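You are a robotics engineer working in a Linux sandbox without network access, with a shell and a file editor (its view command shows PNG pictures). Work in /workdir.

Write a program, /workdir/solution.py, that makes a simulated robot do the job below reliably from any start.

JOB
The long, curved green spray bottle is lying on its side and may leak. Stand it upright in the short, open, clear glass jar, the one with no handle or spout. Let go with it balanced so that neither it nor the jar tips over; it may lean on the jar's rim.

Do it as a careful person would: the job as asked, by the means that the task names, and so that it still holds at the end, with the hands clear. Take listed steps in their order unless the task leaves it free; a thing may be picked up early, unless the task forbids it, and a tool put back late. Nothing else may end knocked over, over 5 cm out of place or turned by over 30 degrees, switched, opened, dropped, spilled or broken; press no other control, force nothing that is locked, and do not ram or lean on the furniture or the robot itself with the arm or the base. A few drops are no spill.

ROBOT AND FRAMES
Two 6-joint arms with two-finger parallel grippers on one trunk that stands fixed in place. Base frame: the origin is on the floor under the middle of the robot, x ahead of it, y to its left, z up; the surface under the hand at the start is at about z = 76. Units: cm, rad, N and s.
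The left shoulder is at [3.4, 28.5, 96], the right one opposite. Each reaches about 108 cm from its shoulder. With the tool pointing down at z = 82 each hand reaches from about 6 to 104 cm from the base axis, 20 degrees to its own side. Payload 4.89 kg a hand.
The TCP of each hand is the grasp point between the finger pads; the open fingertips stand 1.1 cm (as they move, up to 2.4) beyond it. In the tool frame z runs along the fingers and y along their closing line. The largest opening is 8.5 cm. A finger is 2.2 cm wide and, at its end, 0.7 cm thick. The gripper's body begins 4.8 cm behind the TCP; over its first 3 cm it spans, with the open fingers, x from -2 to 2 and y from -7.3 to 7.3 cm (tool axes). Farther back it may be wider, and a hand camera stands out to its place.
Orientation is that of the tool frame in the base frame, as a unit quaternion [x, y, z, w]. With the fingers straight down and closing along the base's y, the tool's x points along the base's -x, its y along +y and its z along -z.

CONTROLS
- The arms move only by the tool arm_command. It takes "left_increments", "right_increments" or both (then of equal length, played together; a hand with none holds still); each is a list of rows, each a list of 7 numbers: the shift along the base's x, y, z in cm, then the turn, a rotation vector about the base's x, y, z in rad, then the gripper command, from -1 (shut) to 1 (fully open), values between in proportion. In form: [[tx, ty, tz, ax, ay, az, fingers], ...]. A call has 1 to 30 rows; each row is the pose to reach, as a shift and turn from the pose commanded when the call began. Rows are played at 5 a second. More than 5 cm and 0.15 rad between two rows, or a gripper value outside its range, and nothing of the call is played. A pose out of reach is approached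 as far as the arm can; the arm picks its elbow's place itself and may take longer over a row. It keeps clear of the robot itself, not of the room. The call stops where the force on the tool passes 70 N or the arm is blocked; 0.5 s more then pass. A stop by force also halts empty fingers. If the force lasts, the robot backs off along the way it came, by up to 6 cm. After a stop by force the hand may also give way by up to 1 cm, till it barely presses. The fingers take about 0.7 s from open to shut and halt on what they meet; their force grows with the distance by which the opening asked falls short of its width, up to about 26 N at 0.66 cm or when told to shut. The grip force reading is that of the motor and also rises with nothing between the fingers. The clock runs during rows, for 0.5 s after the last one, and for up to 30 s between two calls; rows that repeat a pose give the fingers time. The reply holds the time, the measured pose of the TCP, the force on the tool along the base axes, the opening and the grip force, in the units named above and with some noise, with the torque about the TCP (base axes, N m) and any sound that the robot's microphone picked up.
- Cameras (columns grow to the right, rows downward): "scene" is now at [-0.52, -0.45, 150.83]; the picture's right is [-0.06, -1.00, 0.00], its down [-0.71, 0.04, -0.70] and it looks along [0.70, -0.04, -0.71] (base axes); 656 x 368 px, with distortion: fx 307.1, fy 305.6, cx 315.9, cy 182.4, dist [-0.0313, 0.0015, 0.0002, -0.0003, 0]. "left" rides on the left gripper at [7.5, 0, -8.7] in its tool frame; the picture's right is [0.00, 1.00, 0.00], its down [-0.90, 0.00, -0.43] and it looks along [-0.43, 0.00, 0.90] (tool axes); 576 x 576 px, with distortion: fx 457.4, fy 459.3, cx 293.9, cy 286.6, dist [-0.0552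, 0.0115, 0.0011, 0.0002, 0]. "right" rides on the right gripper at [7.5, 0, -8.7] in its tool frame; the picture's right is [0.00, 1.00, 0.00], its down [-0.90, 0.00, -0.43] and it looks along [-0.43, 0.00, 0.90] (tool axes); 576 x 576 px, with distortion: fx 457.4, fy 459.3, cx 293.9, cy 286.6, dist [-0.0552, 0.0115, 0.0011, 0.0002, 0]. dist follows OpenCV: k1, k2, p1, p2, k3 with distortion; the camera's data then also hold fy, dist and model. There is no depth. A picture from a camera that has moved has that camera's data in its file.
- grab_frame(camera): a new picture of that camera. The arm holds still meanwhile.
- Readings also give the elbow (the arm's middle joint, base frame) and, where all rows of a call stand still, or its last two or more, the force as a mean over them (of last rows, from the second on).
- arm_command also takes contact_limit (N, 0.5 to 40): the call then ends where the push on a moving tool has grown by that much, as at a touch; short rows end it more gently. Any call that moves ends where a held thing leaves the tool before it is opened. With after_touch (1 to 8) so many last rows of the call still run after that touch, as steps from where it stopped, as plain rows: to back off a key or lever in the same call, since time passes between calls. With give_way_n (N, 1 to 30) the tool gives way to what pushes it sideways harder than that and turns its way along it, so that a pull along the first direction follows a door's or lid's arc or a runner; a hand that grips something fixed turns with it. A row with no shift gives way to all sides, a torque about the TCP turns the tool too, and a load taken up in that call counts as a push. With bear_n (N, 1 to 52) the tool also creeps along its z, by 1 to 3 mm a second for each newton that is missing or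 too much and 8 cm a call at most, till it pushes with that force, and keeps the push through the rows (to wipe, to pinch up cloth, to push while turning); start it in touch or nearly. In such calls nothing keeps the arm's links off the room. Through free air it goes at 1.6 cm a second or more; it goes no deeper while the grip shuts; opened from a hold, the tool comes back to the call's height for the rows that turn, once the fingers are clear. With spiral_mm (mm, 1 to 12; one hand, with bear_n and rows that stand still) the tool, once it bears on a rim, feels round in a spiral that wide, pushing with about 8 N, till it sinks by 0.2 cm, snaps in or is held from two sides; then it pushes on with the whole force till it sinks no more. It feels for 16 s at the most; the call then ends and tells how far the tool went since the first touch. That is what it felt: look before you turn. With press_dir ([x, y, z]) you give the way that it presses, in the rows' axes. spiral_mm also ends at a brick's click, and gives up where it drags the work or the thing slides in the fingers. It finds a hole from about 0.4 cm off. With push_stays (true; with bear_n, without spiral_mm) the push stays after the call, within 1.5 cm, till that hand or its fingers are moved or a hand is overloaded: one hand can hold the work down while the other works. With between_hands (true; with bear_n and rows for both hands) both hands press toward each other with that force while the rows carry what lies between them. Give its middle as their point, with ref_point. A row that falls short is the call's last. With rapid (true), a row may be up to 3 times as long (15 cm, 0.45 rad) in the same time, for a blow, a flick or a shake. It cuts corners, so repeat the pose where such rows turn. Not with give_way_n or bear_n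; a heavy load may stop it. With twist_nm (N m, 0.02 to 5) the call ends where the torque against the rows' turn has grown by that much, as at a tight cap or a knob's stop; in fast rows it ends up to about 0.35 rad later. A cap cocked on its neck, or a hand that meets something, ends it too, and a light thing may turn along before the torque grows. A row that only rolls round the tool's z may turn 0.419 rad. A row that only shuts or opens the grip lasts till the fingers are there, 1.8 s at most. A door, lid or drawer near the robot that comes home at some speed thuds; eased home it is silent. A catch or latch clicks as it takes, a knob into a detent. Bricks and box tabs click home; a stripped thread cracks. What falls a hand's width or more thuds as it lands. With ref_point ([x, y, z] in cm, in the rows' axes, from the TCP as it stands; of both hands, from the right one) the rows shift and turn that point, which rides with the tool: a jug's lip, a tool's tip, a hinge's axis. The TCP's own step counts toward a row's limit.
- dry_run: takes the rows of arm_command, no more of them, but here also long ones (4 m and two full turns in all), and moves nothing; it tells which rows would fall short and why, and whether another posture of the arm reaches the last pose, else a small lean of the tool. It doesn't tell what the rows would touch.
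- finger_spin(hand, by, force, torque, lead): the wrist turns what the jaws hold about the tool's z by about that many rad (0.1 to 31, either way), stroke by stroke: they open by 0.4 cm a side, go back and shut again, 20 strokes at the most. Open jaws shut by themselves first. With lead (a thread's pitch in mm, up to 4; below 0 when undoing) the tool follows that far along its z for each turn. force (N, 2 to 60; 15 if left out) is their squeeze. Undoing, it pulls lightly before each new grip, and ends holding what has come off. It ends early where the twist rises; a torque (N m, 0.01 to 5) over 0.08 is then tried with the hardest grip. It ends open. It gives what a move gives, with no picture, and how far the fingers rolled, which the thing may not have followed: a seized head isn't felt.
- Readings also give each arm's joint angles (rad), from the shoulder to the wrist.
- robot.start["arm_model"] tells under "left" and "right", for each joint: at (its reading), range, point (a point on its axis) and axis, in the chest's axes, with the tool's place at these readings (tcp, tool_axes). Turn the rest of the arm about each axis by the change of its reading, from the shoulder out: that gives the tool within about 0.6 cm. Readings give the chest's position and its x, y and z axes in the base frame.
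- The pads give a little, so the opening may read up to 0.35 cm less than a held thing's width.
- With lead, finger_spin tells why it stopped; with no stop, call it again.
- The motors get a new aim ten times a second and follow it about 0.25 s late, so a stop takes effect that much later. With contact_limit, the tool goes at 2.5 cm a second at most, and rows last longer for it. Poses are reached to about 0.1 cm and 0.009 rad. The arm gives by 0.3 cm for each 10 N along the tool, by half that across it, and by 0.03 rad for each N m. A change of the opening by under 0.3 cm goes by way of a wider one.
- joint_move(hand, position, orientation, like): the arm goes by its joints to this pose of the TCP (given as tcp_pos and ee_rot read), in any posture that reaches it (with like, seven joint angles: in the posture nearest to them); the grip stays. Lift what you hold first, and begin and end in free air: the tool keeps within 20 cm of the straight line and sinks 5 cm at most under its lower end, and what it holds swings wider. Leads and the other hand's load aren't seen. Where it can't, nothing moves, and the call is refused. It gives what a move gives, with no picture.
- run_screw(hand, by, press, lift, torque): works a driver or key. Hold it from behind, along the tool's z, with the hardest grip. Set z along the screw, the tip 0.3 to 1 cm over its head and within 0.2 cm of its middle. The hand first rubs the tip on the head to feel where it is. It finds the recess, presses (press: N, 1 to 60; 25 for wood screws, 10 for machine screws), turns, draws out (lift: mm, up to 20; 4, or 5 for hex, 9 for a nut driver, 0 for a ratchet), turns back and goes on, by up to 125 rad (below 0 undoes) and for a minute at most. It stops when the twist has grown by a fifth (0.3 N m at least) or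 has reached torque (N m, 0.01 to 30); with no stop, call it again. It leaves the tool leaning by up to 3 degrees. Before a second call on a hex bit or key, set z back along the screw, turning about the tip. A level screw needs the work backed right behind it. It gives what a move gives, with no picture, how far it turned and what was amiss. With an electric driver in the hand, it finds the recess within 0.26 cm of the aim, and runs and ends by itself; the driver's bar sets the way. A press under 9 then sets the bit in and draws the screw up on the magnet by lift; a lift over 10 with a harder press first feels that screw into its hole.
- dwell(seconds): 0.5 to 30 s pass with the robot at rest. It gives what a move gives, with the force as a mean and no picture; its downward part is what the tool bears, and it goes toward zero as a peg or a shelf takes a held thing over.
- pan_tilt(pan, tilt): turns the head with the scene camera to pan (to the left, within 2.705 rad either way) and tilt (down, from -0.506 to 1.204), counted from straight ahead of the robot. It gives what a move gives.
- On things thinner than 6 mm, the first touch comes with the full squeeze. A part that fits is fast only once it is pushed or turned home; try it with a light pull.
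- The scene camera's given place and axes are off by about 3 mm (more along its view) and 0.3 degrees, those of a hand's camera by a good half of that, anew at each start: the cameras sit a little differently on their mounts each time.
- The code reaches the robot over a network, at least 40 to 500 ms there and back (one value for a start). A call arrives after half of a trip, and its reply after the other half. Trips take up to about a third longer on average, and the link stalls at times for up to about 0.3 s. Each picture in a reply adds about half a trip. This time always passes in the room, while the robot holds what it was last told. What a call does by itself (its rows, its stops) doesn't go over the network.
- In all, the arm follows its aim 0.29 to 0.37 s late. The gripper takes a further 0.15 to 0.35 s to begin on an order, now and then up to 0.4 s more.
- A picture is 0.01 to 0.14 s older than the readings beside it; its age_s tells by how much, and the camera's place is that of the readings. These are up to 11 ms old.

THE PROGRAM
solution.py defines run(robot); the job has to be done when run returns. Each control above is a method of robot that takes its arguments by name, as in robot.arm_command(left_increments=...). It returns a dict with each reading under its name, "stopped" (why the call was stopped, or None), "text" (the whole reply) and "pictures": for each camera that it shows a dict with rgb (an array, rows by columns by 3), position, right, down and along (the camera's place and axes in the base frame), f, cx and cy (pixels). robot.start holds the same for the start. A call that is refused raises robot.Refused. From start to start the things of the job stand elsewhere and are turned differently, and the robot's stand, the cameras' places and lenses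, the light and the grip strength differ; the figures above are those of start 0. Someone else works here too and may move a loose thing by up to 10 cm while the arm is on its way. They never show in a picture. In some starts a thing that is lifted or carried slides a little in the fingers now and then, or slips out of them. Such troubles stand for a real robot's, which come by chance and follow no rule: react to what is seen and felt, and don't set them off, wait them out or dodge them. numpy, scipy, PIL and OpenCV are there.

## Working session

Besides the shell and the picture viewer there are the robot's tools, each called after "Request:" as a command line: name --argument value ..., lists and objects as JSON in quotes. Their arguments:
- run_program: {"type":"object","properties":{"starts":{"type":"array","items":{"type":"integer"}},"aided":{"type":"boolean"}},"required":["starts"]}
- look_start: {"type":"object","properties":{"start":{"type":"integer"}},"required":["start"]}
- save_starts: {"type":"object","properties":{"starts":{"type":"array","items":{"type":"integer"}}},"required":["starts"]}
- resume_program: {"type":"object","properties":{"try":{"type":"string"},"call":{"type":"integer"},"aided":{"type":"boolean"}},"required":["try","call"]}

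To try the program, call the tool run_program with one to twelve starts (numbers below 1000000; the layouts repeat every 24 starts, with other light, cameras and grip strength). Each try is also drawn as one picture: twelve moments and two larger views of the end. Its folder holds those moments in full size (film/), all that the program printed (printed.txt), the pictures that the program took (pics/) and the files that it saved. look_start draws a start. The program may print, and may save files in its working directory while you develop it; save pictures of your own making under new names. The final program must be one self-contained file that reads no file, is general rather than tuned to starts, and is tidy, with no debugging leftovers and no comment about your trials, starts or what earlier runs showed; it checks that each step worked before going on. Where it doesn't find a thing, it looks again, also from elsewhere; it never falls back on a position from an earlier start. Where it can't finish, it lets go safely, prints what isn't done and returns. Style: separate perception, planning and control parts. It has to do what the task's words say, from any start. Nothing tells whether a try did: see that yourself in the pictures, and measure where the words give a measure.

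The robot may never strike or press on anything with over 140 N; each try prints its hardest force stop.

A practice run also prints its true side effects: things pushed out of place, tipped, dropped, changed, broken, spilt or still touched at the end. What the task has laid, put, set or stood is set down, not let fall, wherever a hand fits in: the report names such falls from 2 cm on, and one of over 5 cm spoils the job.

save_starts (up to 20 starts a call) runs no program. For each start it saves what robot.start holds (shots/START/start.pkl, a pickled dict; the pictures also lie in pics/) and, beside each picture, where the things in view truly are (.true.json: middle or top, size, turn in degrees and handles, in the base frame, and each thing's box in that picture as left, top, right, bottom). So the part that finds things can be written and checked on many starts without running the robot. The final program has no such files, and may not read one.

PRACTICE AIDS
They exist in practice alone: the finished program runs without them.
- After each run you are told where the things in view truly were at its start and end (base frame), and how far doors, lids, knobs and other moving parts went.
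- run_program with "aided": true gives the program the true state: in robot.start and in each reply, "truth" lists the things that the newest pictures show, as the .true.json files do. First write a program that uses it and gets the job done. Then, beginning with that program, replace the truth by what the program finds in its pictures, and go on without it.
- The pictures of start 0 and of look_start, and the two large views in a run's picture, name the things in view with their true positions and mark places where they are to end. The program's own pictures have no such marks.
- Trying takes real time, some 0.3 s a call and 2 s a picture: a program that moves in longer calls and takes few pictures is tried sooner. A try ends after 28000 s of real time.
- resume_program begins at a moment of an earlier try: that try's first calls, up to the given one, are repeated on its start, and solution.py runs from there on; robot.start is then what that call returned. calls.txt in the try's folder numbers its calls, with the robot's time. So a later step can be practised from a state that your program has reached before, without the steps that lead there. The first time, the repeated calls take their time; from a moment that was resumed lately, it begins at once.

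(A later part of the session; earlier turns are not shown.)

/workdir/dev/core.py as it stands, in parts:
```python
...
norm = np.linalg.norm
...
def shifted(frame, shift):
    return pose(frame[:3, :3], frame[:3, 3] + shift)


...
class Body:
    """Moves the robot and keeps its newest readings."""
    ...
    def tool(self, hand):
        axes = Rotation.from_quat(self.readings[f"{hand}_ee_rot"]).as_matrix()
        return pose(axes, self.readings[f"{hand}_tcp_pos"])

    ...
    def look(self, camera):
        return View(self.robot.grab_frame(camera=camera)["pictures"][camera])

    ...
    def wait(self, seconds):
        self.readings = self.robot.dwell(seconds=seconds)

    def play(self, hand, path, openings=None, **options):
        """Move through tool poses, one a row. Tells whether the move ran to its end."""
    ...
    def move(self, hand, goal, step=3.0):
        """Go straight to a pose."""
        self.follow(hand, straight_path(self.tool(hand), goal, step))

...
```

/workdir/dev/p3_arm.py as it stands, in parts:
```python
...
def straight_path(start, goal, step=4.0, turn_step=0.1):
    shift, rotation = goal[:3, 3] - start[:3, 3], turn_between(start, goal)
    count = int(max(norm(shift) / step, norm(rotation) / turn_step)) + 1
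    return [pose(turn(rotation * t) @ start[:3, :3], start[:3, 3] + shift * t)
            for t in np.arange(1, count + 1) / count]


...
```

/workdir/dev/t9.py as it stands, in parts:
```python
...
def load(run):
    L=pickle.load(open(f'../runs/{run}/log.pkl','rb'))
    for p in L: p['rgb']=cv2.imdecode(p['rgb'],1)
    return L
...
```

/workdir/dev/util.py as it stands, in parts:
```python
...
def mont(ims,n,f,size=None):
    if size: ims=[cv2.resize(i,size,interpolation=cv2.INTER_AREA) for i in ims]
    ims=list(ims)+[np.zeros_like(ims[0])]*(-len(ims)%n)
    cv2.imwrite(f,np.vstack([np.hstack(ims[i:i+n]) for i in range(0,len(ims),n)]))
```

```bash
cd /workdir/dev && wc -l *.py ../solution.py && cat p5_ctl.py p6_job.py
```

```text
   101 base.py
  1064 core.py
    14 dbg.py
    23 e1.py
    20 e2.py
    20 e3.py
    11 e4.py
    25 e5.py
    16 e6.py
     4 ed.py
     6 ends.py
    18 fake.py
  1064 final_v1.py
    14 jd.py
    80 p0_head.py
   224 p1_bottle.py
    73 p2_jar.py
   187 p3_arm.py
   110 p4_plan.py
   103 p5_ctl.py
   287 p6_job.py
    54 p9_dev.py
    49 rb.py
     3 rb2.py
    31 rb3.py
    13 show.py
    81 sim.py
    10 sm.py
     9 t1.py
    13 t10.py
    10 t11.py
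    22 t12.py
    14 t13.py
    26 t2.py
    12 t3.py
    22 t4.py
    12 t5.py
     7 t6.py
    16 t7.py
    27 t8.py
    25 t9.py
    14 util.py
    24 view.py
  1064 ../solution.py
  5022 total


# ======================================================================================
# Control
# ======================================================================================

FULL_OPENING, REACH_OPENING = 8.5, 6.0
ATTEMPTS = 20

# Ever firmer tries to reach the jar's floor: step, force limit, height that may be left.
DESCENTS = ((0.5, 2.5, 0.7), (0.2, 12.0, 1.0), (0.2, 20.0, 1.4), (0.2, 28.0, 2.0))


class Setback(Exception):
    """A step did not work."""


def require(result, problem):
    """Pass on the result of a search or a plan, if there is one."""
    if result is None:
        raise Setback(problem)
    return result


class Body:
    """Moves the robot and keeps its newest readings."""

    def __init__(self, robot):
        self.robot, self.readings = robot, robot.start
        self.models = {hand: ArmModel(robot.start, hand) for hand in HANDS}
        self.opening = dict.fromkeys(HANDS, FULL_OPENING)

    def tool(self, hand):
        axes = Rotation.from_quat(self.readings[f"{hand}_ee_rot"]).as_matrix()
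        return pose(axes, self.readings[f"{hand}_tcp_pos"])

    def width(self, hand):
        return self.readings[f"{hand}_gripper_width"]

    def planner(self, hand, reserved=()):
        joints = {name: np.array(self.readings[f"{name}_joint angles"])[model.used]
                  for name, model in self.models.items()}
        return MotionPlanner(self.models, joints, hand, reserved)

    def look(self, camera):
        return View(self.robot.grab_frame(camera=camera)["pictures"][camera])

    def turn_head(self, pan, tilt):
        self.readings = self.robot.pan_tilt(pan=pan, tilt=tilt)

    def wait(self, seconds):
        self.readings = self.robot.dwell(seconds=seconds)

    def play(self, hand, path, openings=None, **options):
        """Move through tool poses, one a row. Tells whether the move ran to its end."""
        openings = [self.opening[hand]] * len(path) if openings is None else openings
        steps = list(zip(path, openings))
        for first in range(0, len(steps), 30):
            origin = path[first - 1] if first else self.tool(hand)
            rows = [np.r_[tool[:3, 3] - origin[:3, 3], turn_between(origin, tool),
                          2 * opening / FULL_OPENING - 1].tolist()
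                    for tool, opening in steps[first:first + 30]]
            self.readings = self.robot.arm_command(**{f"{hand}_increments": rows}, **options)
            if self.readings["stopped"]:
                return False
        return True

    def follow(self, hand, path):
        if not self.play(hand, require(path, f"the {hand} arm has no clear way")):
            raise Setback(f"the {hand} arm was {self.readings['stopped']}")

    def move(self, hand, goal, step=3.0):
        """Go straight to a pose."""
        self.follow(hand, straight_path(self.tool(hand), goal, step))

    def feel(self, hand, goal, step, limit):
        """Go straight toward a pose, stopping at a touch. Tells whether the way was free."""
        return self.play(hand, straight_path(self.tool(hand), goal, step), contact_limit=limit)

    def travel(self, hand, goal):
        """Go to a pose on a planned route."""
        now = self.tool(hand)
        if norm(goal[:3, 3] - now[:3, 3]) > 0.4 or norm(turn_between(now, goal)) > 0.03:
            self.follow(hand, self.planner(hand).route(goal))

    def park(self):
        """Take both arms aside, first one that the other does not hem in."""
        for hand in sorted(HANDS, key=lambda h: self.planner(h).route(rest_pose(h)) is None):
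            self.travel(hand, rest_pose(hand))

    def views_from(self, hand, posts, reserved=()):
        """Views of a hand's camera from those of the posts that it can get to."""
        for eye, target in posts:
            if route := self.planner(hand, reserved).route_to_view(eye, target):
                self.follow(hand, route)
                yield self.look(hand)

    def grip(self, hand, opening, rows):
        """Open or shut the fingers gradually, over so many rows."""
        start = np.clip(self.width(hand), 0, FULL_OPENING)
        openings = [*np.linspace(start, opening, rows + 1)[1:], opening, opening, opening]
        self.opening[hand] = opening
        self.play(hand, [self.tool(hand)] * len(openings), openings)


class Job:
    """The steps of the job, each checked before the next."""

    def __init__(self, robot):
        self.body = Body(robot)
        self.jar = None         # middle of the jar's mouth
        self.lying = None       # pose in which the bottle was found
        self.hand = None        # the hand that is busy with the bottle
        self.hold = None        # the bottle's pose in that hand's tool, while it is held
        self.heading = None     # of the fingers at the jar, while the bottle is held upright

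    def attempt(self):
        self.free_hand()
        views = self.locate_jar()
        if find_standing_bottle(views, self.jar):
            return
        self.locate_bottle()
        if plan_hand(self.body.models, self.lying, self.jar) is None:
            self.draw_nearer()
        self.pick_up(self.jar)
        self.turn_upright()
        self.set_in_jar()
        self.let_go()
        self.check_result()

    # ---- Looking

    def survey(self):
        """Pairs of views of the table by the two hand cameras, from ever new places."""
        return zip(*(self.body.views_from(hand, survey_posts(hand)) for hand in HANDS))

    def head_views(self):
        self.body.park()
        for pan in (0.0, 0.45, -0.45):
            self.body.turn_head(pan, 0.85)
            yield self.body.look("scene")

    def locate_jar(self):
        """Survey the table, and look closer where that leaves doubt. Gives the last views."""
        views = []
        for pair in self.survey():
            views += pair
            best, second = rings = find_rings(views, (85, 0), (40, 55))
            if best.score > max(0.23, 1.6 * second.score):
                self.jar = best.centre
                return views
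            for ring in rings:
                hand = "left" if ring.centre[1] < 0 else "right"
                self.body.travel(OTHER[hand], rest_pose(OTHER[hand]))
                close = list(self.body.views_from(hand, jar_posts(hand, ring.centre)[:3]))
                self.body.park()
                self.jar = find_jar_near(close, ring.centre) if close else None
                if self.jar is not None:
                    return close
        raise Setback("the jar was not found")

    def locate_bottle(self):
        views = chain(self.head_views(), chain.from_iterable(self.survey()))
        sighting = next(filter(None, map(find_lying_bottle, views)), None)
        self.body.park()
        self.lying = require(sighting, "the bottle was not found").pose

    def bottle_lies_still(self):
        """Look at the bottle under the hand. Tells whether its neck is where it was."""
        before = self.lying
        sighting = refind_lying_bottle(self.body.look(self.hand), before)
        if sighting is None:
            return False
        self.lying = sighting.pose
        return norm(apply(self.lying, spine(NECK)) - apply(before, spine(NECK))) < 1.3

    def jar_stands_still(self, view):
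        """Find the jar in a view. Tells whether it is where it was."""
        before, jar = self.jar, find_jar_near([view], self.jar)
        if jar is None:
            return False
        self.jar = jar
        return norm(jar - before) < 1.5

    def watch_jar(self):
        """Post the free hand beside the bottle's way, where its camera sees the jar."""
        body, watcher = self.body, OTHER[self.hand]
        for index in (0, 1, 2, 3, 0):
            post = jar_posts(watcher, self.jar)[index]
            reserved = run_in_space(body.models[self.hand], body.tool(self.hand),
                                    self.hold, self.jar, self.heading)
            if any(map(self.jar_stands_still, body.views_from(watcher, [post], reserved))):
                return
        raise Setback("the jar is no longer seen")

    def measure_hold(self):
        """See how the bottle sits in the fingers now. Gives the watching hand's view."""
        self.check_grip()
        views = [self.body.look(OTHER[self.hand]), self.body.look(self.hand)]
        tool = self.body.tool(self.hand)
        sighting = find_held_bottle(views, tool, tool @ self.hold)
        self.hold = inv(tool) @ require(sighting, "the bottle is not seen in the hand").pose
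        return views[0]

    def check_result(self):
        self.body.wait(1.0)
        views = [self.body.look(hand) for hand in HANDS]
        require(find_standing_bottle(views, self.jar), "the bottle is not seen standing in the jar")

    # ---- Taking the bottle

    def draw_nearer(self):
        """Lay the bottle nearer to the robot, where it can be taken the right way."""
        places = (shifted(self.lying, -way * AHEAD) for way in (6, 10))
        handy = (place for place in places if plan_hand(self.body.models, place, self.jar))
        place = require(next(handy, None), "no hand reaches both bottle and jar")
        self.pick_up(None)
        self.lying = place
        self.free_hand()

    def reach_bottle(self, bound_for):
        """Bring the open fingers around the neck, following the bottle if it is moved."""
        body, hand = self.body, self.hand

        def grasp():
            return require(plan_grasp(body.models, hand, self.lying, bound_for),
                           f"the bottle is out of the {hand} hand's reach")

        body.opening[hand] = REACH_OPENING
        for _ in range(4):
            body.travel(hand, overlook_pose(body.models[hand], grasp()))
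            sighting = find_lying_bottle(body.look(hand))
            self.lying = require(sighting, "the bottle is not under the hand").pose
            body.travel(hand, shifted(grasp(), 9 * UP))
            if self.bottle_lies_still():
                tool = grasp()
                body.move(hand, shifted(tool, 6 * UP))
                if body.feel(hand, tool, 0.5, 6.0) and self.bottle_lies_still():
                    return
                body.move(hand, shifted(tool, 9 * UP))
        raise Setback("the fingers did not get around the bottle")

    def pick_up(self, bound_for):
        """Lift the bottle with a hold fit for the jar it is bound for; for None, with any hold."""
        body = self.body
        hand = self.hand = require(plan_hand(body.models, self.lying, bound_for),
                                   "no hand reaches the bottle")
        self.reach_bottle(bound_for)
        body.grip(hand, 0.0, 6)
        if not 2.0 < body.width(hand) < 3.8:
            raise Setback("the fingers missed the bottle's neck")
        self.hold = inv(body.tool(hand)) @ self.lying
        body.move(hand, shifted(body.tool(hand), LIFT * UP), 1.5)
        self.check_grip()

    def is_holding(self):
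        return self.hold is not None and self.body.width(self.hand) > 1.0

    def check_grip(self):
        if not self.is_holding():
            raise Setback("the bottle slipped out of the fingers")

    def swivel_to(self, goal):
        """Carry the bottle between lying and upright poses, never nozzle down."""
        for tool in (swivel_pose(self.body.tool(self.hand)), swivel_pose(goal), goal):
            self.body.travel(self.hand, tool)
            self.check_grip()

    def choose_heading(self):
        heading = plan_heading(self.body.models[self.hand], self.hold, self.jar)
        return require(heading, "the jar cannot be reached with this hold")

    def turn_upright(self):
        heading = self.choose_heading()
        self.swivel_to(upright_pose(self.hold, self.jar, heading, RUN_IN))
        self.heading = heading

    # ---- Standing it in the jar

    def station(self, before=0.0, foot_z=CARRY_Z):
        return upright_pose(self.hold, self.jar, self.heading, before, foot_z)

    def foot(self):
        return (self.body.tool(self.hand) @ self.hold @ PLUMB)[:3, 3]

    def off_centre(self):
        return norm((self.foot() - self.jar)[:2])

    def set_in_jar(self):
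        for _ in range(4):
            self.watch_jar()
            if self.bring_over_jar() and self.lower_into_jar():
                return
            self.withdraw()
        raise Setback("the bottle did not go into the jar")

    def bring_over_jar(self):
        """Tells whether the bottle's foot is seen right over the jar's mouth."""
        body, hand = self.body, self.hand
        body.move(hand, self.station(before=14))
        for _ in range(6):
            if not self.jar_stands_still(self.measure_hold()):
                return False
            if self.off_centre() < 0.35:
                return True
            self.heading = self.choose_heading()
            if self.foot()[2] < CARRY_Z - 1.0:
                self.raise_foot()
            if not body.feel(hand, self.station(), 0.5, 3.0):
                return False
        return False

    def lower_into_jar(self):
        """Tells whether the bottle's foot was felt and seen to reach the jar's floor. Only
        when the foot is seen inside is anything soft in its way pushed aside."""
        def lower(foot_z, step, limit=2.5):
            return self.body.feel(self.hand, self.station(foot_z=foot_z), step, limit)

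        if not (lower(JAR_RIM_Z - 1.5, 0.25) and self.jar_stands_still(self.measure_hold())
                and self.off_centre() < 1.0):
            return False
        for step, limit, slack in DESCENTS:
            touched = not (lower(JAR_FLOOR_Z + 0.7, step, limit) and lower(JAR_FLOOR_Z - 1.4, 0.1))
            self.measure_hold()
            if self.off_centre() > RING_RADIUS:
                return False
            if touched and self.foot()[2] < JAR_FLOOR_Z + slack:
                return True
        return False

    def raise_foot(self):
        rise = max(CARRY_Z - self.foot()[2], 0.0)
        self.body.move(self.hand, shifted(self.body.tool(self.hand), rise * UP), 1.0)

    def withdraw(self):
        """Take the upright bottle out of the jar and back to where it was turned."""
        self.check_grip()
        self.raise_foot()
        way = level(self.heading)
        back = max(RUN_IN - (self.jar - self.foot()) @ way, 0.0)
        self.body.move(self.hand, farthest_along(self.body.models[self.hand],
                                                 self.body.tool(self.hand), -back * way))

    # ---- Letting go

    def let_go(self):
        """Open slowly, so that the bottle settles without a jolt, and draw the hand back."""
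        body, hand = self.body, self.hand
        body.grip(hand, FULL_OPENING, 12)
        back = -body.tool(hand)[:3, 2]
        away = 12 * UP if self.heading is None else 16 * back + 4 * UP
        self.hand = self.hold = self.heading = None
        for shift, step in ((8 * back, 1.0), (away, 3.0)):
            body.move(hand, farthest_along(body.models[hand], body.tool(hand), shift), step)

    def lay_back(self):
        """Bring the held bottle down onto the table where it lay."""
        if self.heading is not None:
            self.withdraw()
            self.heading = None
        down = self.lying @ inv(self.hold)
        self.swivel_to(farthest_along(self.body.models[self.hand], down, LIFT * UP))
        self.body.feel(self.hand, down, 0.45, 6.0)

    def free_hand(self):
        """End whatever a setback has left half done."""
        if self.hand is not None:
            if self.is_holding():
                self.lay_back()
            self.let_go()
            self.body.park()


def run(robot):
    job = Job(robot)

    def succeeds(step):
        try:
            step()
        except (Setback, robot.Refused) as problem:
            print(f"Setback: {problem}")
            return False
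        return True

    if any(succeeds(job.attempt) for _ in range(ATTEMPTS)):
        print("Done: the bottle stands in the jar.")
    else:
        print("Not done: the bottle does not stand in the jar.")
        if not any(succeeds(job.free_hand) for _ in range(3)):
            print("Not done: the hand is not clear of the bottle.")
```

View /workdir/runs/022_start140/film.png

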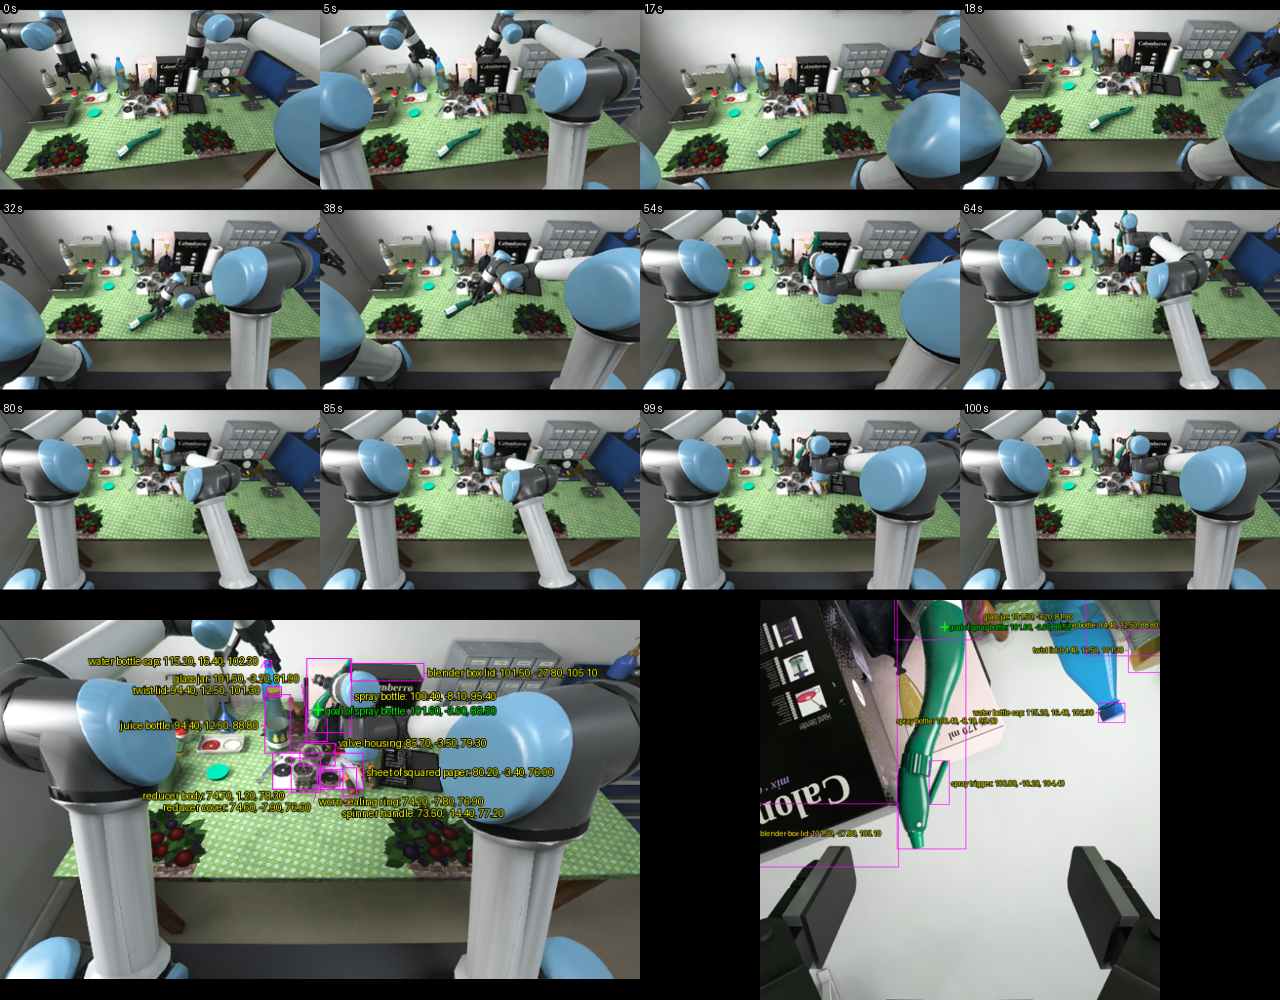

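```bash
cd /workdir/dev && cat p0_head.py p2_jar.py p9_dev.py e3.py build.sh show.py tr.sh ends.py
```

```text
"""Stand the green spray bottle upright in the clear glass jar.

One hand takes the lying bottle by its neck, turns it upright and lowers it into the jar
until it feels the floor. The other hand's camera watches the jar and the held bottle.

Parts: geometry, perception, planning, control. Units: cm, rad, N; poses are 4 x 4 matrices.
"""
from collections import namedtuple
from functools import cached_property
from itertools import chain

import cv2
import numpy as np
from scipy.spatial.transform import Rotation

inv = np.linalg.inv
norm = np.linalg.norm
rad = np.radians

AHEAD, LEFT, UP = np.eye(3)
TABLE_Z = 76.0


# ======================================================================================
# Geometry
# ======================================================================================

def unit(v):
    v = np.asarray(v, float)
    return v / np.maximum(norm(v, axis=-1, keepdims=True), 1e-9)


def pose(rotation, position):
    out = np.eye(4)
    out[:3, :3], out[:3, 3] = rotation, position
    return out


def turn(vector):
    return cv2.Rodrigues(np.asarray(vector, float))[0]


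def turn_between(start, end):
    """Rotation vector, in the base's axes, that turns one pose's axes into the other's."""
    return Rotation.from_matrix(end[:3, :3] @ start[:3, :3].T).as_rotvec()


def turn_about(vector, point):
    rotation = turn(vector)
    return pose(rotation, point - rotation @ point)


def shifted(frame, shift):
    return pose(frame[:3, :3], frame[:3, 3] + shift)


def apply(frame, points):
    return np.asarray(points, float) @ frame[:3, :3].T + frame[:3, 3]


def level(angle):
    """Level unit vectors at these angles from straight ahead."""
    return np.stack([np.cos(angle), np.sin(angle), np.zeros_like(angle)], -1)


def across(v, axis):
    """The part of v at right angles to a unit axis."""
    return v - axis * (axis @ v)


def swing(axis, u, v):
    """Angle about a unit axis that takes u toward v."""
    u, v = across(u, axis), across(v, axis)
    return np.arctan2(axis @ np.cross(u, v), u @ v)


def angle_between(u, v):
    return np.arccos(np.clip(unit(u) @ unit(v), -1, 1))




# ---- The jar. Its thick glass neck shows from above as a light grey ring.

JAR_RIM_Z, JAR_FLOOR_Z = TABLE_Z + 11.3, TABLE_Z + 0.7
RING_Z, RING_RADIUS, RING_WIDTH = TABLE_Z + 10.9, 3.85, 0.36

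# The bottle's lower part is slanted. It passes the jar's mouth with this frame upright.
PLUMB = pose(turn(rad(9) * LEFT), [-0.02, 0, -0.3])

Ring = namedtuple("Ring", "centre score")


def ring_scores(view, plane, cell):
    """For each point of a level grid: how well a ring around it has both its edges.
    The ring is paler than a dark background and darker than a bright one."""
    pixels, paleness = view.project(plane), np.log(view.rgb.min(-1) + 15)
    plan, glass = sample(paleness, pixels), np.percentile(paleness, 95) - 0.48
    contrast = np.clip((glass - cv2.GaussianBlur(plan, (0, 0), 0.5 / cell)) / 0.2, -1, 1)
    dy, dx = np.gradient(cv2.GaussianBlur(plan, (0, 0), 0.1 / cell), cell)
    strength, direction = np.hypot(dx, dy), np.arctan2(dy, dx)
    strength = strength / (strength + 0.15) * contrast * view.contains(pixels)

    half = int((RING_RADIUS + 4 * RING_WIDTH) / cell)
    y, x = np.mgrid[-half:half + 1, -half:half + 1] * cell
    beyond, bearing = (np.hypot(x, y) - RING_RADIUS) / RING_WIDTH, np.arctan2(y, x)
    slope = -beyond * np.exp(-beyond ** 2 / 2)
    edges = [sum(cv2.filter2D(strength * wave(order * direction), -1, edge * wave(order * bearing))
                 for order in (1, 3) for wave in (np.cos, np.sin)) / (2 * np.abs(edge).sum())
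             for edge in (np.maximum(slope, 0), np.minimum(slope, 0))]
    return np.minimum(*edges)


def find_rings(views, around, reach, count=2):
    """The best places for the jar's mouth within reach (x, y) of a point, best first.
    A place is scored by the views that show it best, as others may have it hidden."""
    cell = 0.1 if max(reach) < 20 else 0.16
    x, y = np.meshgrid(*(np.arange(-r - 5, r + 5, cell) + c for r, c in zip(reach, around)))
    plane = np.stack([x, y, np.full_like(x, RING_Z)], -1)
    scores = np.sort([ring_scores(view, plane, cell) for view in views], 0)[-3:].mean(0)
    scores[np.any(np.abs(plane[..., :2] - around[:2]) > reach, -1)] = -1
    rings = []
    for _ in range(count):
        best = np.unravel_index(np.argmax(scores), scores.shape)
        rings.append(Ring(np.array([x[best], y[best], JAR_RIM_Z]), scores[best]))
        scores[np.hypot(x - x[best], y - y[best]) < 3.0] = -1
    return rings


def find_jar_near(views, around):
    """The middle of the jar's mouth at or near its last known place, or None.
    A faint ring will do at that place; anywhere else it has to stand out."""
    best, second, *_ = rings = find_rings(views, around, (14, 14), 4)
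    for ring in rings:
        if norm(ring.centre - around) < 1.5 and ring.score > max(0.13, 0.7 * best.score):
            return ring.centre
    return best.centre if best.score > max(0.23, 1.3 * second.score) else None


def stands_in(bottle, jar):
    at_rim = apply(bottle, spine(JAR_RIM_Z - JAR_FLOOR_Z))
    return (angle_between(bottle[:3, 2], UP) < rad(25) and norm((at_rim - jar)[:2]) < 2.5
            and -1.5 < bottle[2, 3] - JAR_FLOOR_Z < 3.5)


def find_standing_bottle(views, jar):
    """The bottle, if it is seen standing in the jar, whichever way it leans; else None."""
    leans = [rad(angle) * level(way) for angle, count in ((0, 1), (7, 6), (14, 12))
             for way in np.linspace(0, 2 * np.pi, count, endpoint=False)]
    fit = best_fit(views, [
        turn_about(lean, jar - 5 * UP) @ pose(turn(yaw * UP), [*jar[:2], JAR_FLOOR_Z]) @ inv(PLUMB)
        for lean in leans for yaw in rad(np.arange(0, 360, 30))])
    return fit if np.mean(fit.support) > 0.45 and stands_in(fit.pose, jar) else None


# ---- DEV LOGGING
import pickle, time as _time
np.set_printoptions(precision=2, suppress=True, linewidth=200)
_run = run
class _Spy:
    def __init__(s, r):
        s.r = r; s.start = r.start; s.Refused = r.Refused; s.log = []; s.f = open('trace.txt', 'w'); s.last = r.start; s.T = {}
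    def note(s, *a):
        print(*a, file=s.f, flush=True)
    def __getattr__(s, name):
        def call(**k):
            o = getattr(s.r, name)(**k)
            if name == 'grab_frame':
                p = dict(o['pictures'][k['camera']]); p['truth'] = o.get('truth'); p['cam'] = k['camera']; p['rgb'] = cv2.imencode('.png', p['rgb'])[1]
                p['read'] = {a: b for a, b in s.last.items() if a not in ('pictures', 'text', 'truth')}; s.log.append(p)
                s.T = {t['name']: t for t in o.get('truth') or []}
                s.note(f'  pic{len(s.log) - 1}', k['camera'], p['position'], *[(n[:5], t['centre'], t.get('yaw'), t.get('tilt')) for n, t in s.T.items() if n in ('glass jar', 'spray bottle')])
            else:
                s.last = o
                h = 'left' if 'left_increments' in k else 'right'
                s.note(o['time'], name[:5], h[0], len(k.get(h + '_increments', [])), o[h + '_tcp_pos'], 'F', o[h + '_ft_force'], 'T', o[h + '_torque'], 'w', o[h + '_gripper_width'], o['stopped'] or '', *[l for l in o['text'].split('\n') if 'sound' in l or 'heard' in l])
            return o
        return call
def run(robot):
    spy = _Spy(robot); G = globals()
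    import builtins
    def _print(*a, **k):
        builtins.print(*a, **k)
        if not k: spy.note('>>>', *a)
    G['print'] = _print
    def wrap(name, show):
        f = G[name]
        def g(*a, **k):
            o = f(*a, **k); spy.note('   ', name, show(o, *a)); return o
        G[name] = g
    def sb(o, *a):
        if o is None: return None
        spy.log[-1]['fit'] = o.pose
        c = apply(o.pose, [0.55, 0, 16.3]); t = spy.T.get('spray bottle')
        return f"c {c} z {o.pose[:3, 2]} foot {(o.pose @ PLUMB)[:3, 3]} sup {np.array(o.support)}" + (f" ERR {c - t['centre']}" if t else '')
    def sh(o, views, tool, *a):
        if o is None: return None
        H = inv(o.pose) @ tool
        return sb(o) + f" pinch {apply(H, [0, 0, 1])} tilt {np.degrees(np.arcsin(-H[2, 2])):.1f}"
    wrap('find_lying_bottle', sb); wrap('find_held_bottle', sh)
    for n in ('find_standing_bottle', 'refind_lying_bottle'):
        if n in G: wrap(n, sb)
    wrap('find_rings', lambda o, *a: ' '.join(f'{r.centre[:2]} {r.score:.2f}' for r in o))
    try:
        _run(spy)
    finally:
        pickle.dump(spy.log, open('log.pkl', 'wb'))

def _run(robot):
    st = pickle.load(open('/workdir/shots/20/start.pkl','rb')) if 'arm_model' not in robot.start else robot.start
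    robot.start = {**st, **robot.start}
    b = Body(robot); b.opening['right'] = 0.0
    T0 = b.tool('right')
    def F():
        b.wait(1.5); return np.r_[b.readings['right_ft_force'], b.readings['right_torque']]
    def tr():
        b.look('left'); return [(t['centre'], t['yaw'], t['tilt']) for t in (robot.T['spray bottle'], robot.T['glass jar'])]
    F0 = F(); print(T0[:3,3], F0)
    for dz in (4, 5, 6, 7, 8, 8.8, 9.4):
        free = b.feel('right', shifted(T0, [*D, -dz]), 0.2, 12.0)
        f = F() - F0
        print(dz, free, b.tool('right')[:3,3] - T0[:3,3], f, tr())
        if norm(f[:3]) > 24: break
    b.grip('right', 8.5, 12); print(tr())
    back = -T0[:3,2]
    b.move('right', shifted(b.tool('right'), 8*back), 1.0); b.wait(3); print(tr())
D = (-0.3, 0.9)
cd /workdir/dev; cat p0_head.py p1_bottle.py p2_jar.py p3_arm.py p4_plan.py p5_ctl.py p6_job.py > core.py
if [ "$1" = final ]; then cp core.py ../solution.py; else cat core.py p9_dev.py $1 > ../solution.py; fi
import sys
from core import *
from util import *
run=sys.argv[1]; L=pickle.load(open(f'../runs/{run}/log.pkl','rb')); ims=[]
for i in map(int,sys.argv[2:]):
    p=L[i]; p['rgb']=cv2.imdecode(p['rgb'],1); v=View(p); im=p['rgb'][...,::-1].copy()
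    fit=p.get('fit')
    if fit is None and i+1<len(L) and L[i+1]['read']['time']==p['read']['time']: fit=L[i+1].get('fit')
    if fit is not None:
        for u in bottle_outline(v,fit)[1]: cv2.circle(im,tuple(u.round().astype(int)),1,(0,0,255),-1)
    if im.shape[0]!=576: im=cv2.copyMakeBorder(cv2.resize(im,(576,323)),0,253,0,0,0)
    cv2.putText(im,f"{i} {p['cam']}",(5,20),0,.7,(0,255,255),2); ims.append(im)
mont(ims,min(3,len(ims)),'../pics/a.png',(480,480))
# tr.sh RUN from to : compact trace
sed -n "$2,$3p" /workdir/runs/$1/trace.txt | sed -e "s/('glass'[^)]*)//" -e 's/arm_c //' -e 's/: the force on the tool changed.*/ TOUCH/' -e 's/; the commanded pose.*//' -e 's/  */ /g' -e "s/'spray', //" -e 's/, /,/g' | cut -c1-210
import sys,glob,cv2
from util import *
ims=[]
for d in sorted(glob.glob(f'../runs/{sys.argv[1]}_*')):
    f=sorted(glob.glob(d+'/pics/*left.png'))[-1]; im=cv2.imread(f); cv2.putText(im,d.split('start')[1],(8,45),0,1.5,(0,255,255),3); ims.append(im)
mont(ims,4,'../pics/a.png',(300,300))
```

```bash
cd /workdir/dev && cat util.py && python - <<'E'
import cv2,glob
from util import *
ims=[]
for f in sorted(glob.glob('../runs/022_start140/pics/*left.png'))[-6:]:
    im=cv2.imread(f); cv2.putText(im,f[-12:],(8,45),0,1,(0,255,255),2); ims.append(im)
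mont(ims,3,'../pics/a.png',(500,500))
E
```

```text
import json,pickle,glob,os,cv2,numpy as np
def pic(path):
    p=json.load(open(path[:-4]+'.json')); p['rgb']=cv2.imread(path)[...,::-1].copy(); return p
def snap(run,i):
    return list(pickle.load(open(f'/workdir/runs/{run}/snap{i:02d}.pkl','rb'))['pictures'].values())[0]
def truth0(s):
    T={}
    for c in ['left','right','scene']:
        for t in json.load(open(f'/workdir/shots/{s%24}/pics/000_{c}.true.json'))['things']: T[t['name']]=t
    return T
def mont(ims,n,f,size=None):
    if size: ims=[cv2.resize(i,size,interpolation=cv2.INTER_AREA) for i in ims]
    ims=list(ims)+[np.zeros_like(ims[0])]*(-len(ims)%n)
    cv2.imwrite(f,np.vstack([np.hstack(ims[i:i+n]) for i in range(0,len(ims),n)]))
```

View /workdir/pics/a.png

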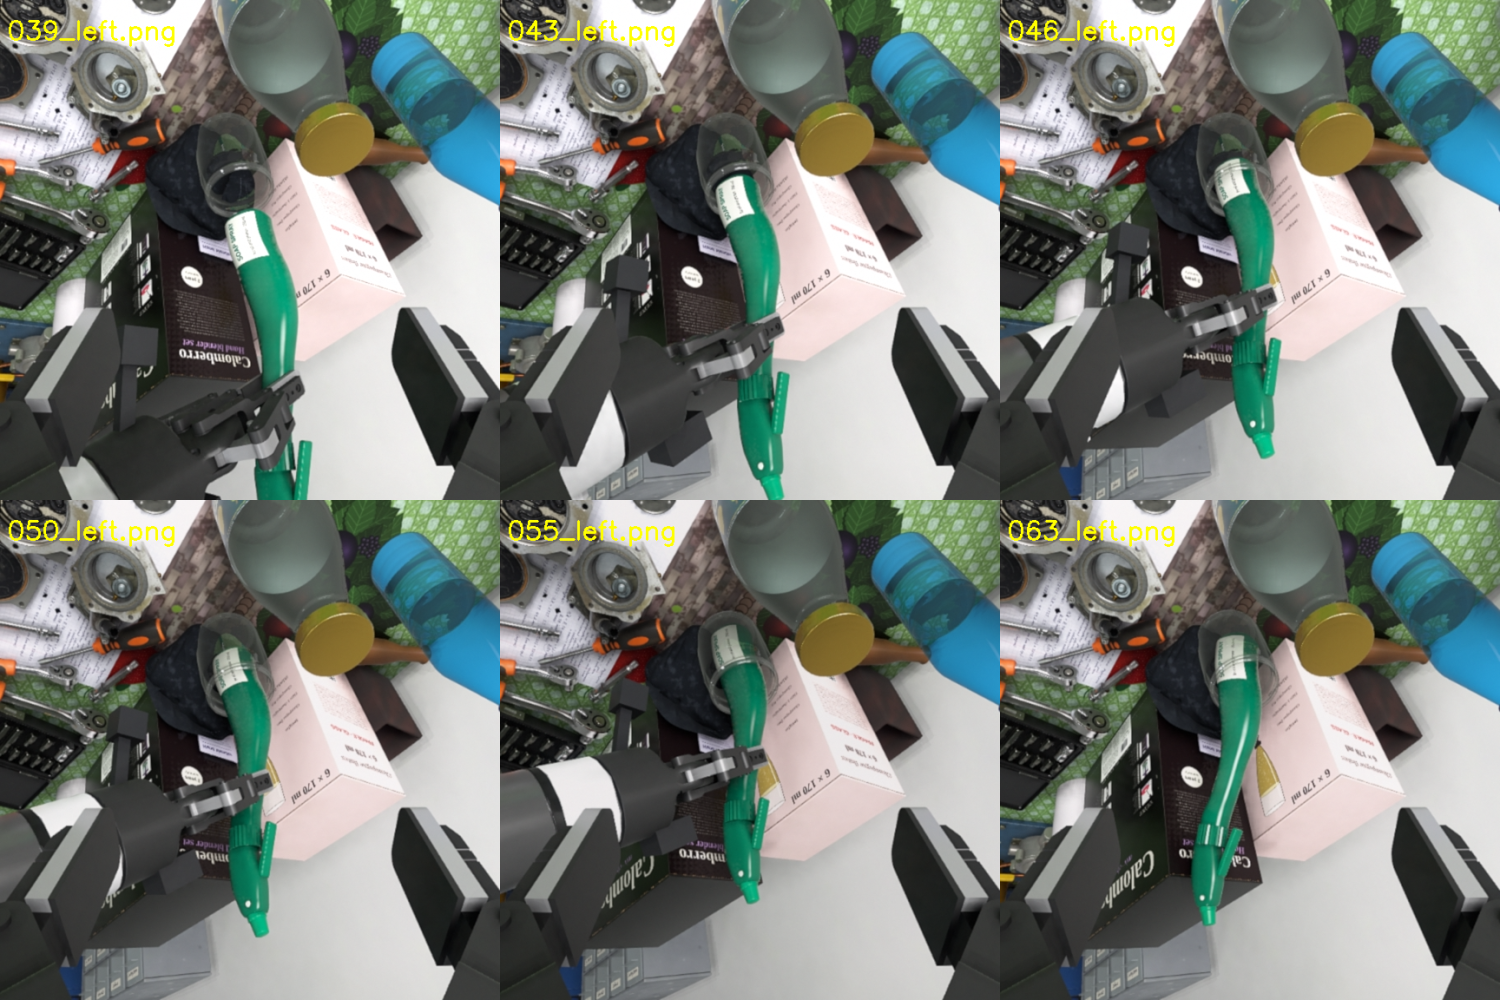

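```bash
cd /workdir/dev && cat > e7.py <<'E'

def _run(robot):
    st = pickle.load(open('/workdir/shots/20/start.pkl','rb')) if 'arm_model' not in robot.start else robot.start
    robot.start = {**st, **robot.start}
    b = Body(robot); b.opening['right'] = 0.0
    def F(t=1.0):
        b.wait(t); return np.r_[b.readings['right_ft_force'], b.readings['right_torque']]
    def tr():
        b.look('left'); return [(t['centre'], t['yaw'], t['tilt']) for t in (robot.T['spray bottle'], robot.T['glass jar'])]
    f = F(); T0 = b.tool('right'); print(T0[:3,3], T0[:3,2], f, tr())
    for dz in (-0.5, -1, -2, -3, -4, -6):
        b.move('right', shifted(T0, [0, 0, -dz]), 0.3)
        print(dz, F(), b.tool('right')[:3,3] - T0[:3,3], tr())
    for dz in (-4, -3, -2, -1, 0, 0.5, 1, 1.5, 2.0):
        b.play('right', straight_path(b.tool('right'), shifted(T0, [0, 0, -dz]), 0.2))
        f = F()
        print(dz, f, b.tool('right')[:3,3] - T0[:3,3], tr())
        if norm(f[:3]) > 30: break
    for dz in (1, 0.5, 0, -0.5, -1):
        b.play('right', straight_path(b.tool('right'), shifted(T0, [0, 0, -dz]), 0.2))
        print(dz, F(), b.tool('right')[:3,3] - T0[:3,3], tr())
E
sh build.sh e7.py; sh tr.sh 016_start68 1 400 | tail -42
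```

```text
185.9 r 12 [64.95,-9.45,98.92] F [0.0,0.0,-0.6] T [-0.01,-0.06,-0.02] w 3.03 
189.4 r 14 [64.94,-9.28,109.16] F [-0.7,-0.4,-0.9] T [-0.01,0.03,0.01] w 3.03 
195.3 l 26 [84.94,11.68,116.08] F [-0.9,0.3,-0.6] T [-0.01,-0.03,-0.01] w 8.52 
 pic32 left [ 77.9 19.72 120.39] ([66.0,-9.9,107.4],86.0,89) 
 find_rings [101.82 -4.42] 0.32 [ 83.42 -22.72] 0.18 [91.92 -9.12] 0.14 [98.82 10.48] 0.12
197.8 r 8 [86.97,-7.11,109.1] F [0.4,0.1,-1.5] T [-0.03,0.03,-0.01] w 3.03 
 pic33 left [ 77.95 19.75 120.4 ] ([88.0,-7.7,107.3],83.0,90) 
 pic34 right [ 75.95 -5.94 106.6 ] ([88.0,-7.7,107.2],83.0,90) 
 find_held_bottle c [ 88.14 -7.91 107.36] z [-0.04 -0.19 0.98] foot [88.71 -5.34 90.96] sup [0.59 0.94] ERR [ 0.14 -0.21 0.16] pinch [ 1.64 0.37 17.42] tilt 29.2
 find_rings [101.82 -4.52] 0.35 [ 83.32 -22.72] 0.17 [103.52 -12.12] 0.13 [101.92 -19.12] 0.12
204.7 r 28 [100.08,-5.48,109.55] F [0.0,0.1,-1.4] T [-0.01,0.02,-0.01] w 2.98 
 pic35 left [ 77.95 19.74 120.41] ([101.1,-6.1,107.7],86.0,89) 
 pic36 right [ 89.06 -4.49 107.16] ([101.1,-6.1,107.7],86.0,89) 
 find_held_bottle c [101.16 -6.35 107.87] z [-0. -0.17 0.99] foot [101.13 -4.09 91.42] sup [0.74 0.91] ERR [ 0.06 -0.25 0.17] pinch [ 1.68 0.3 17.34] tilt 27.6
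 find_rings [101.72 -4.32] 0.30 [106.62 -19.42] 0.17 [ 83.32 -22.62] 0.17 [98.82 10.38] 0.12
206.1 r 1 [100.47,-5.53,109.44] F [0.7,-0.1,-1.0] T [0.01,0.03,0.0] w 2.98 
 pic37 left [ 77.94 19.74 120.41] ([101.5,-6.2,107.6],84.0,90) 
 pic38 right [ 89.41 -4.72 106.91] ([101.5,-6.2,107.6],84.0,90) 
 find_held_bottle c [101.53 -6.38 107.8 ] z [-0. -0.15 0.99] foot [101.54 -4.38 91.31] sup [0.74 0.89] ERR [ 0.03 -0.18 0.2 ] pinch [ 1.65 0.24 17.33] tilt 27.5
 find_rings [101.82 -4.42] 0.30 [106.62 -19.42] 0.19 [ 83.22 -22.72] 0.17 [98.92 10.38] 0.12
211.9 r 23 [100.68,-5.73,103.83] F [0.2,-0.1,-1.8] T [0.01,0.04,-0.04] w 2.98 
 pic39 left [ 77.94 19.74 120.41] ([101.8,-6.4,102.0],82.0,90) 
 pic40 right [ 89.67 -4.96 101.2 ] ([101.8,-6.4,102.0],82.0,90) 
 find_held_bottle c [101.75 -6.56 101.96] z [-0.02 -0.15 0.99] foot [101.96 -4.67 85.46] sup [0.77 0.89] ERR [-0.05 -0.16 -0.04] pinch [ 1.65 0.26 17.58] tilt 27.8
 find_rings [101.72 -4.32] 0.32 [ 83.22 -22.72] 0.14 [106.82 -19.42] 0.14 [98.92 10.38] 0.12
215.1 r 17 [100.57,-5.52,100.18] F [-0.5,0.0,0.9] T [0.09,0.07,0.0] w 2.98 stopped in row 10 (right hand) TOUCH
 pic41 left [ 77.93 19.75 120.41] ([101.6,-6.2,98.4],83.0,90) 
 pic42 right [89.54 -4.7 97.63] ([101.6,-6.2,98.4],83.0,90) 
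 find_held_bottle c [101.53 -6.28 98.29] z [-0.01 -0.16 0.99] foot [101.64 -4.22 81.81] sup [0.68 0.89] ERR [-0.07 -0.08 -0.11] pinch [ 1.61 0.2 17.6 ] tilt 27.7
220.9 r 23 [100.47,-5.49,96.26] F [0.7,3.0,8.3] T [0.82,-0.09,0.05] w 2.98 
224.1 r 26 [100.42,-5.47,95.17] F [0.6,1.6,2.8] T [0.27,-0.11,0.02] w 2.98 stopped in row 13 (right hand) TOUCH
 pic43 left [ 77.94 19.73 120.41] ([101.5,-6.0,93.4],95.0,87) 
 pic44 right [89.48 -4.54 92.37] ([101.5,-6.0,93.4],95.0,87) 
 find_held_bottle c [101.36 -6.17 93.31] z [ 0.02 -0.21 0.98] foot [100.91 -3.17 76.98] sup [0.59 0.9 ] ERR [-0.14 -0.17 -0.09] pinch [ 1.63 0.21 17.53] tilt 24.3
229.2 r 15 [100.42,-5.49,95.15] F [-0.5,-0.6,0.4] T [0.03,0.01,0.0] w 8.53 
231.7 r 9 [93.2,-6.31,98.41] F [0.3,-0.1,0.3] T [0.01,0.0,-0.01] w 8.53 
233.8 r 7 [78.67,-8.14,108.95] F [-0.1,0.4,-0.4] T [-0.03,0.02,0.02] w 8.53 
235.4 dwell r 0 [78.67,-8.14,108.96] F [-0.3,0.1,0.3] T [-0.04,-0.01,0.03] w 8.53 
 pic45 left [ 77.94 19.75 120.41] ([101.3,-5.8,93.7],90.0,88) 
 pic46 right [ 67.71 -7.26 106.13] ([101.3,-5.8,93.7],90.0,88) 
 find_standing_bottle c [101.33 -5.98 93.59] z [ 0.01 -0.21 0.98] foot [101.11 -3.02 77.24] sup [0.68 0.9 ] ERR [ 0.03 -0.18 -0.11]
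>>> Done: the bottle stands in the jar.
```

Request:
resume_program --try "022_start140" --call 42 --aided true

```text
start 140: the program ran to its end; ended at 165 s after 62 calls; force stops 0; side effects: sprayer is still touched; picture: runs/023_start140/film.png
truly, at the start (base frame, cm): spray bottle middle [48.7, 0.9, 77.8], turned 120.0 degrees; glass jar middle [101.6, -3.9, 81.7], turned 61.0 degrees; twist lid middle [94.4, 12.5, 101.3], turned -60.0 degrees; jar lid middle [78.0, 35.0, 76.7], turned -90.0 degrees; long spline bit middle [71.8, -32.2, 77.4], turned -102.0 degrees; spinner handle middle [73.5, -14.4, 77.2], turned 100.0 degrees; long spline bit middle [73.3, -32.5, 77.4], turned -102.0 degrees; spray trigger middle [55.2, -5.7, 77.4], turned to -0.0 degrees (shut 0.0, open 16.0); long hex bit middle [74.8, -32.7, 77.4], turned -102.0 degrees
truly, at the end (base frame, cm): spray bottle middle [100.8, -5.7, 95.4], turned 94.0 degrees; glass jar middle [101.1, -4.0, 81.8], turned 71.0 degrees; spray trigger middle [101.7, -5.4, 104.6], turned to -0.0 degrees (shut 0.0, open 16.0); champagne glass box lid middle [115.0, -9.7, 99.6], turned to -0.0 degrees (shut 0.0, open 150.0); twist lid middle [94.4, 12.5, 101.3], turned -60.0 degrees; cloth bag middle [101.9, -9.9, 80.2]; instruction leaflet middle [105.6, -14.8, 82.0], its own corners [[102.0, -14.8, 76.0], [103.5, -14.8, 76.0], [103.5, -15.0, 88.0], [102.0, -15.0, 88.0]], 3% lying open; champagne glass box middle [115.4, -9.7, 87.7], turned -91.0 degrees; juice bottle middle [94.4, 12.5, 88.8], turned -60.0 degrees; flat screwdriver middle [87.6, -12.0, 77.1], turned 48.0 degrees; blender box lid middle [101.5, -28.0, 105.1], turned to -0.0 degrees (shut 0.0, open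 150.0); valve housing middle [85.7, -3.5, 79.3], turned -90.0 degrees; blender box middle [102.0, -28.0, 90.5], turned -92.0 degrees; medium spline bit middle [91.6, -16.2, 76.7], turned 157.0 degrees; water bottle cap middle [115.2, 16.4, 102.3], turned -90.0 degrees; bit holder middle [90.2, -19.7, 76.9], turned 157.0 degrees
truly, parts that move: spray trigger turns from 0 (shut) to 16 (open) degrees: -0 at the start, -0 to -0 on the way, -0 at the end; blender box lid turns from 0 (shut) to 150 (open) degrees: -0 at the start, -0 to -0 on the way, -0 at the end; small ratchet reverse lever turns from -25 (shut) to 25 (open) degrees: 25 at the start, 25 to 25 on the way, 25 at the end; big ratchet reverse lever turns from -25 (shut) to 25 (open) degrees: 25 at the start, 25 to 25 on the way, 25 at the end; big ratchet release button slides from 0 (shut) to 3 (open) mm: -0 at the start, -0 to -0 on the way, -0 at the end; champagne glass box lid turns from 0 (shut) to 150 (open) degrees: -0 at the start, -0 to -0 on the way, -0 at the end; small ratchet release button slides from 0 (shut) to 3 (open) mm: -0 at the start, -0 to -0 on the way, -0 at the end
06  0.03] [ 0.   -0.03  0.28] [([100.9, -5.6, 94.6], 88.0, 86), ([101.6, -3.4, 81.8], 61.0, 4)]
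-1 [ 0.8   2.1   2.3   0.41 -0.01  0.  ] [0.   0.   0.89] [([101.0, -5.5, 95.2], 88.0, 86), ([101.6, -3.5, 81.8], 61.0, 3)]
-2 [-0.1   1.5  -0.9   0.25  0.    0.01] [ 0.04 -0.04  1.91] [([101.0, -5.6, 96.2], 90.0, 86), ([101.5, -3.7, 81.8], 63.0, 4)]
-3 [ 0.   -0.1  -1.8   0.13  0.03 -0.01] [0.1  0.01 3.01] [([101.0, -5.7, 97.3], 92.0, 86), ([101.6, -4.1, 81.8], 64.0, 3)]
-4 [ 0.1  -0.9  -1.7  -0.11 -0.03  0.  ] [0.   0.02 4.04] [([100.9, -5.6, 98.3], 94.0, 86), ([101.5, -4.0, 81.8], 64.0, 4)]
-6 [ 0.2  -1.3  -0.3  -0.11 -0.05 -0.02] [-0.06 -0.04  5.9 ] [([100.9, -5.7, 100.2], 93.0, 86), ([101.5, -3.9, 81.8], 64.0, 4)]
-4 [ 0.4  -0.1  -1.9  -0.09  0.01 -0.01] [0.01 0.01 4.12] [([101.0, -5.6, 98.4], 91.0, 87), ([101.6, -4.0, 81.8], 64.0, 3)]
-3 [ 0.4   0.3   1.3   0.04  0.01 -0.02] [-0.01  0.02  3.  ] [([100.9, -5.6, 97.3], 91.0, 87), ([101.6, -4.0, 81.8], 64.0, 3)]
-2 [-0.3   0.6   3.8   0.24 -0.01  0.02] [-0.06  0.01  2.22] [([100.8, -5.6, 96.5], 92.0, 86), ([101.5, -4.0, 81.8], 65.0, 3)]
-1 [-0.7   0.8   8.1   0.36  0.04  0.04] [ 0.03 -0.01  1.21] [([100.9, -5.6, 95.5], 92.0, 86), ([101.5, -4.0, 81.8], 65.0, 3)]
0 [ 0.8   2.3   8.6   0.4  -0.18 -0.02] [-0.11  0.08  0.12] [([100.8, -5.6, 94.4], 90.0, 86), ([101.5, -3.9, 81.8], 65.0, 3)]
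0.5 [ 0.3   2.9   7.8   0.61 -0.07  0.  ] [ 0.08  0.02 -0.56] [([101.0, -5.6, 93.7], 92.0, 86), ([101.5, -4.0, 81.8], 66.0, 3)]
1 [ 0.3   3.8   7.3   0.55 -0.14 -0.01] [-0.05  0.1  -1.02] [([100.9, -5.5, 93.3], 91.0, 86), ([101.5, -3.9, 81.8], 67.0, 2)]
1.5 [ 0.1   2.4  11.2   0.56 -0.16  0.02] [ 0.   -0.05 -1.22] [([100.9, -5.7, 93.1], 91.0, 86), ([101.5, -4.0, 81.7], 70.0, 1)]
2.0 [ 0.7   2.3  22.5   0.49 -0.26 -0.03] [-0.08  0.   -1.37] [([100.9, -5.6, 93.0], 90.0, 86), ([101.5, -4.0, 81.7], 70.0, 1)]
1 [ 1.6   3.   15.4   0.62 -0.26 -0.04] [ 0.04 -0.05 -1.35] [([100.9, -5.7, 93.0], 92.0, 86), ([101.5, -4.0, 81.7], 70.0, 1)]
0.5 [ 0.2   3.4   5.    0.53 -0.1   0.01] [ 0.05  0.01 -1.3 ] [([101.0, -5.6, 93.1], 93.0, 86), ([101.4, -3.9, 81.7], 70.0, 0)]
0 [ 0.1   2.3  -3.7   0.45 -0.01 -0.05] [ 0.07 -0.17 -0.33] [([101.0, -5.8, 94.1], 94.0, 85), ([101.3, -4.2, 81.8], 70.0, 2)]
-0.5 [ 0.1   1.2  -3.5   0.15  0.06 -0.08] [-0.05 -0.01  0.47] [([100.9, -5.7, 94.8], 92.0, 86), ([101.3, -4.1, 81.8], 70.0, 3)]
-1 [ 0.6   1.1  -2.4   0.16 -0.04 -0.04] [-0.04 -0.01  1.07] [([100.8, -5.7, 95.4], 94.0, 85), ([101.1, -4.0, 81.8], 71.0, 3)]
```

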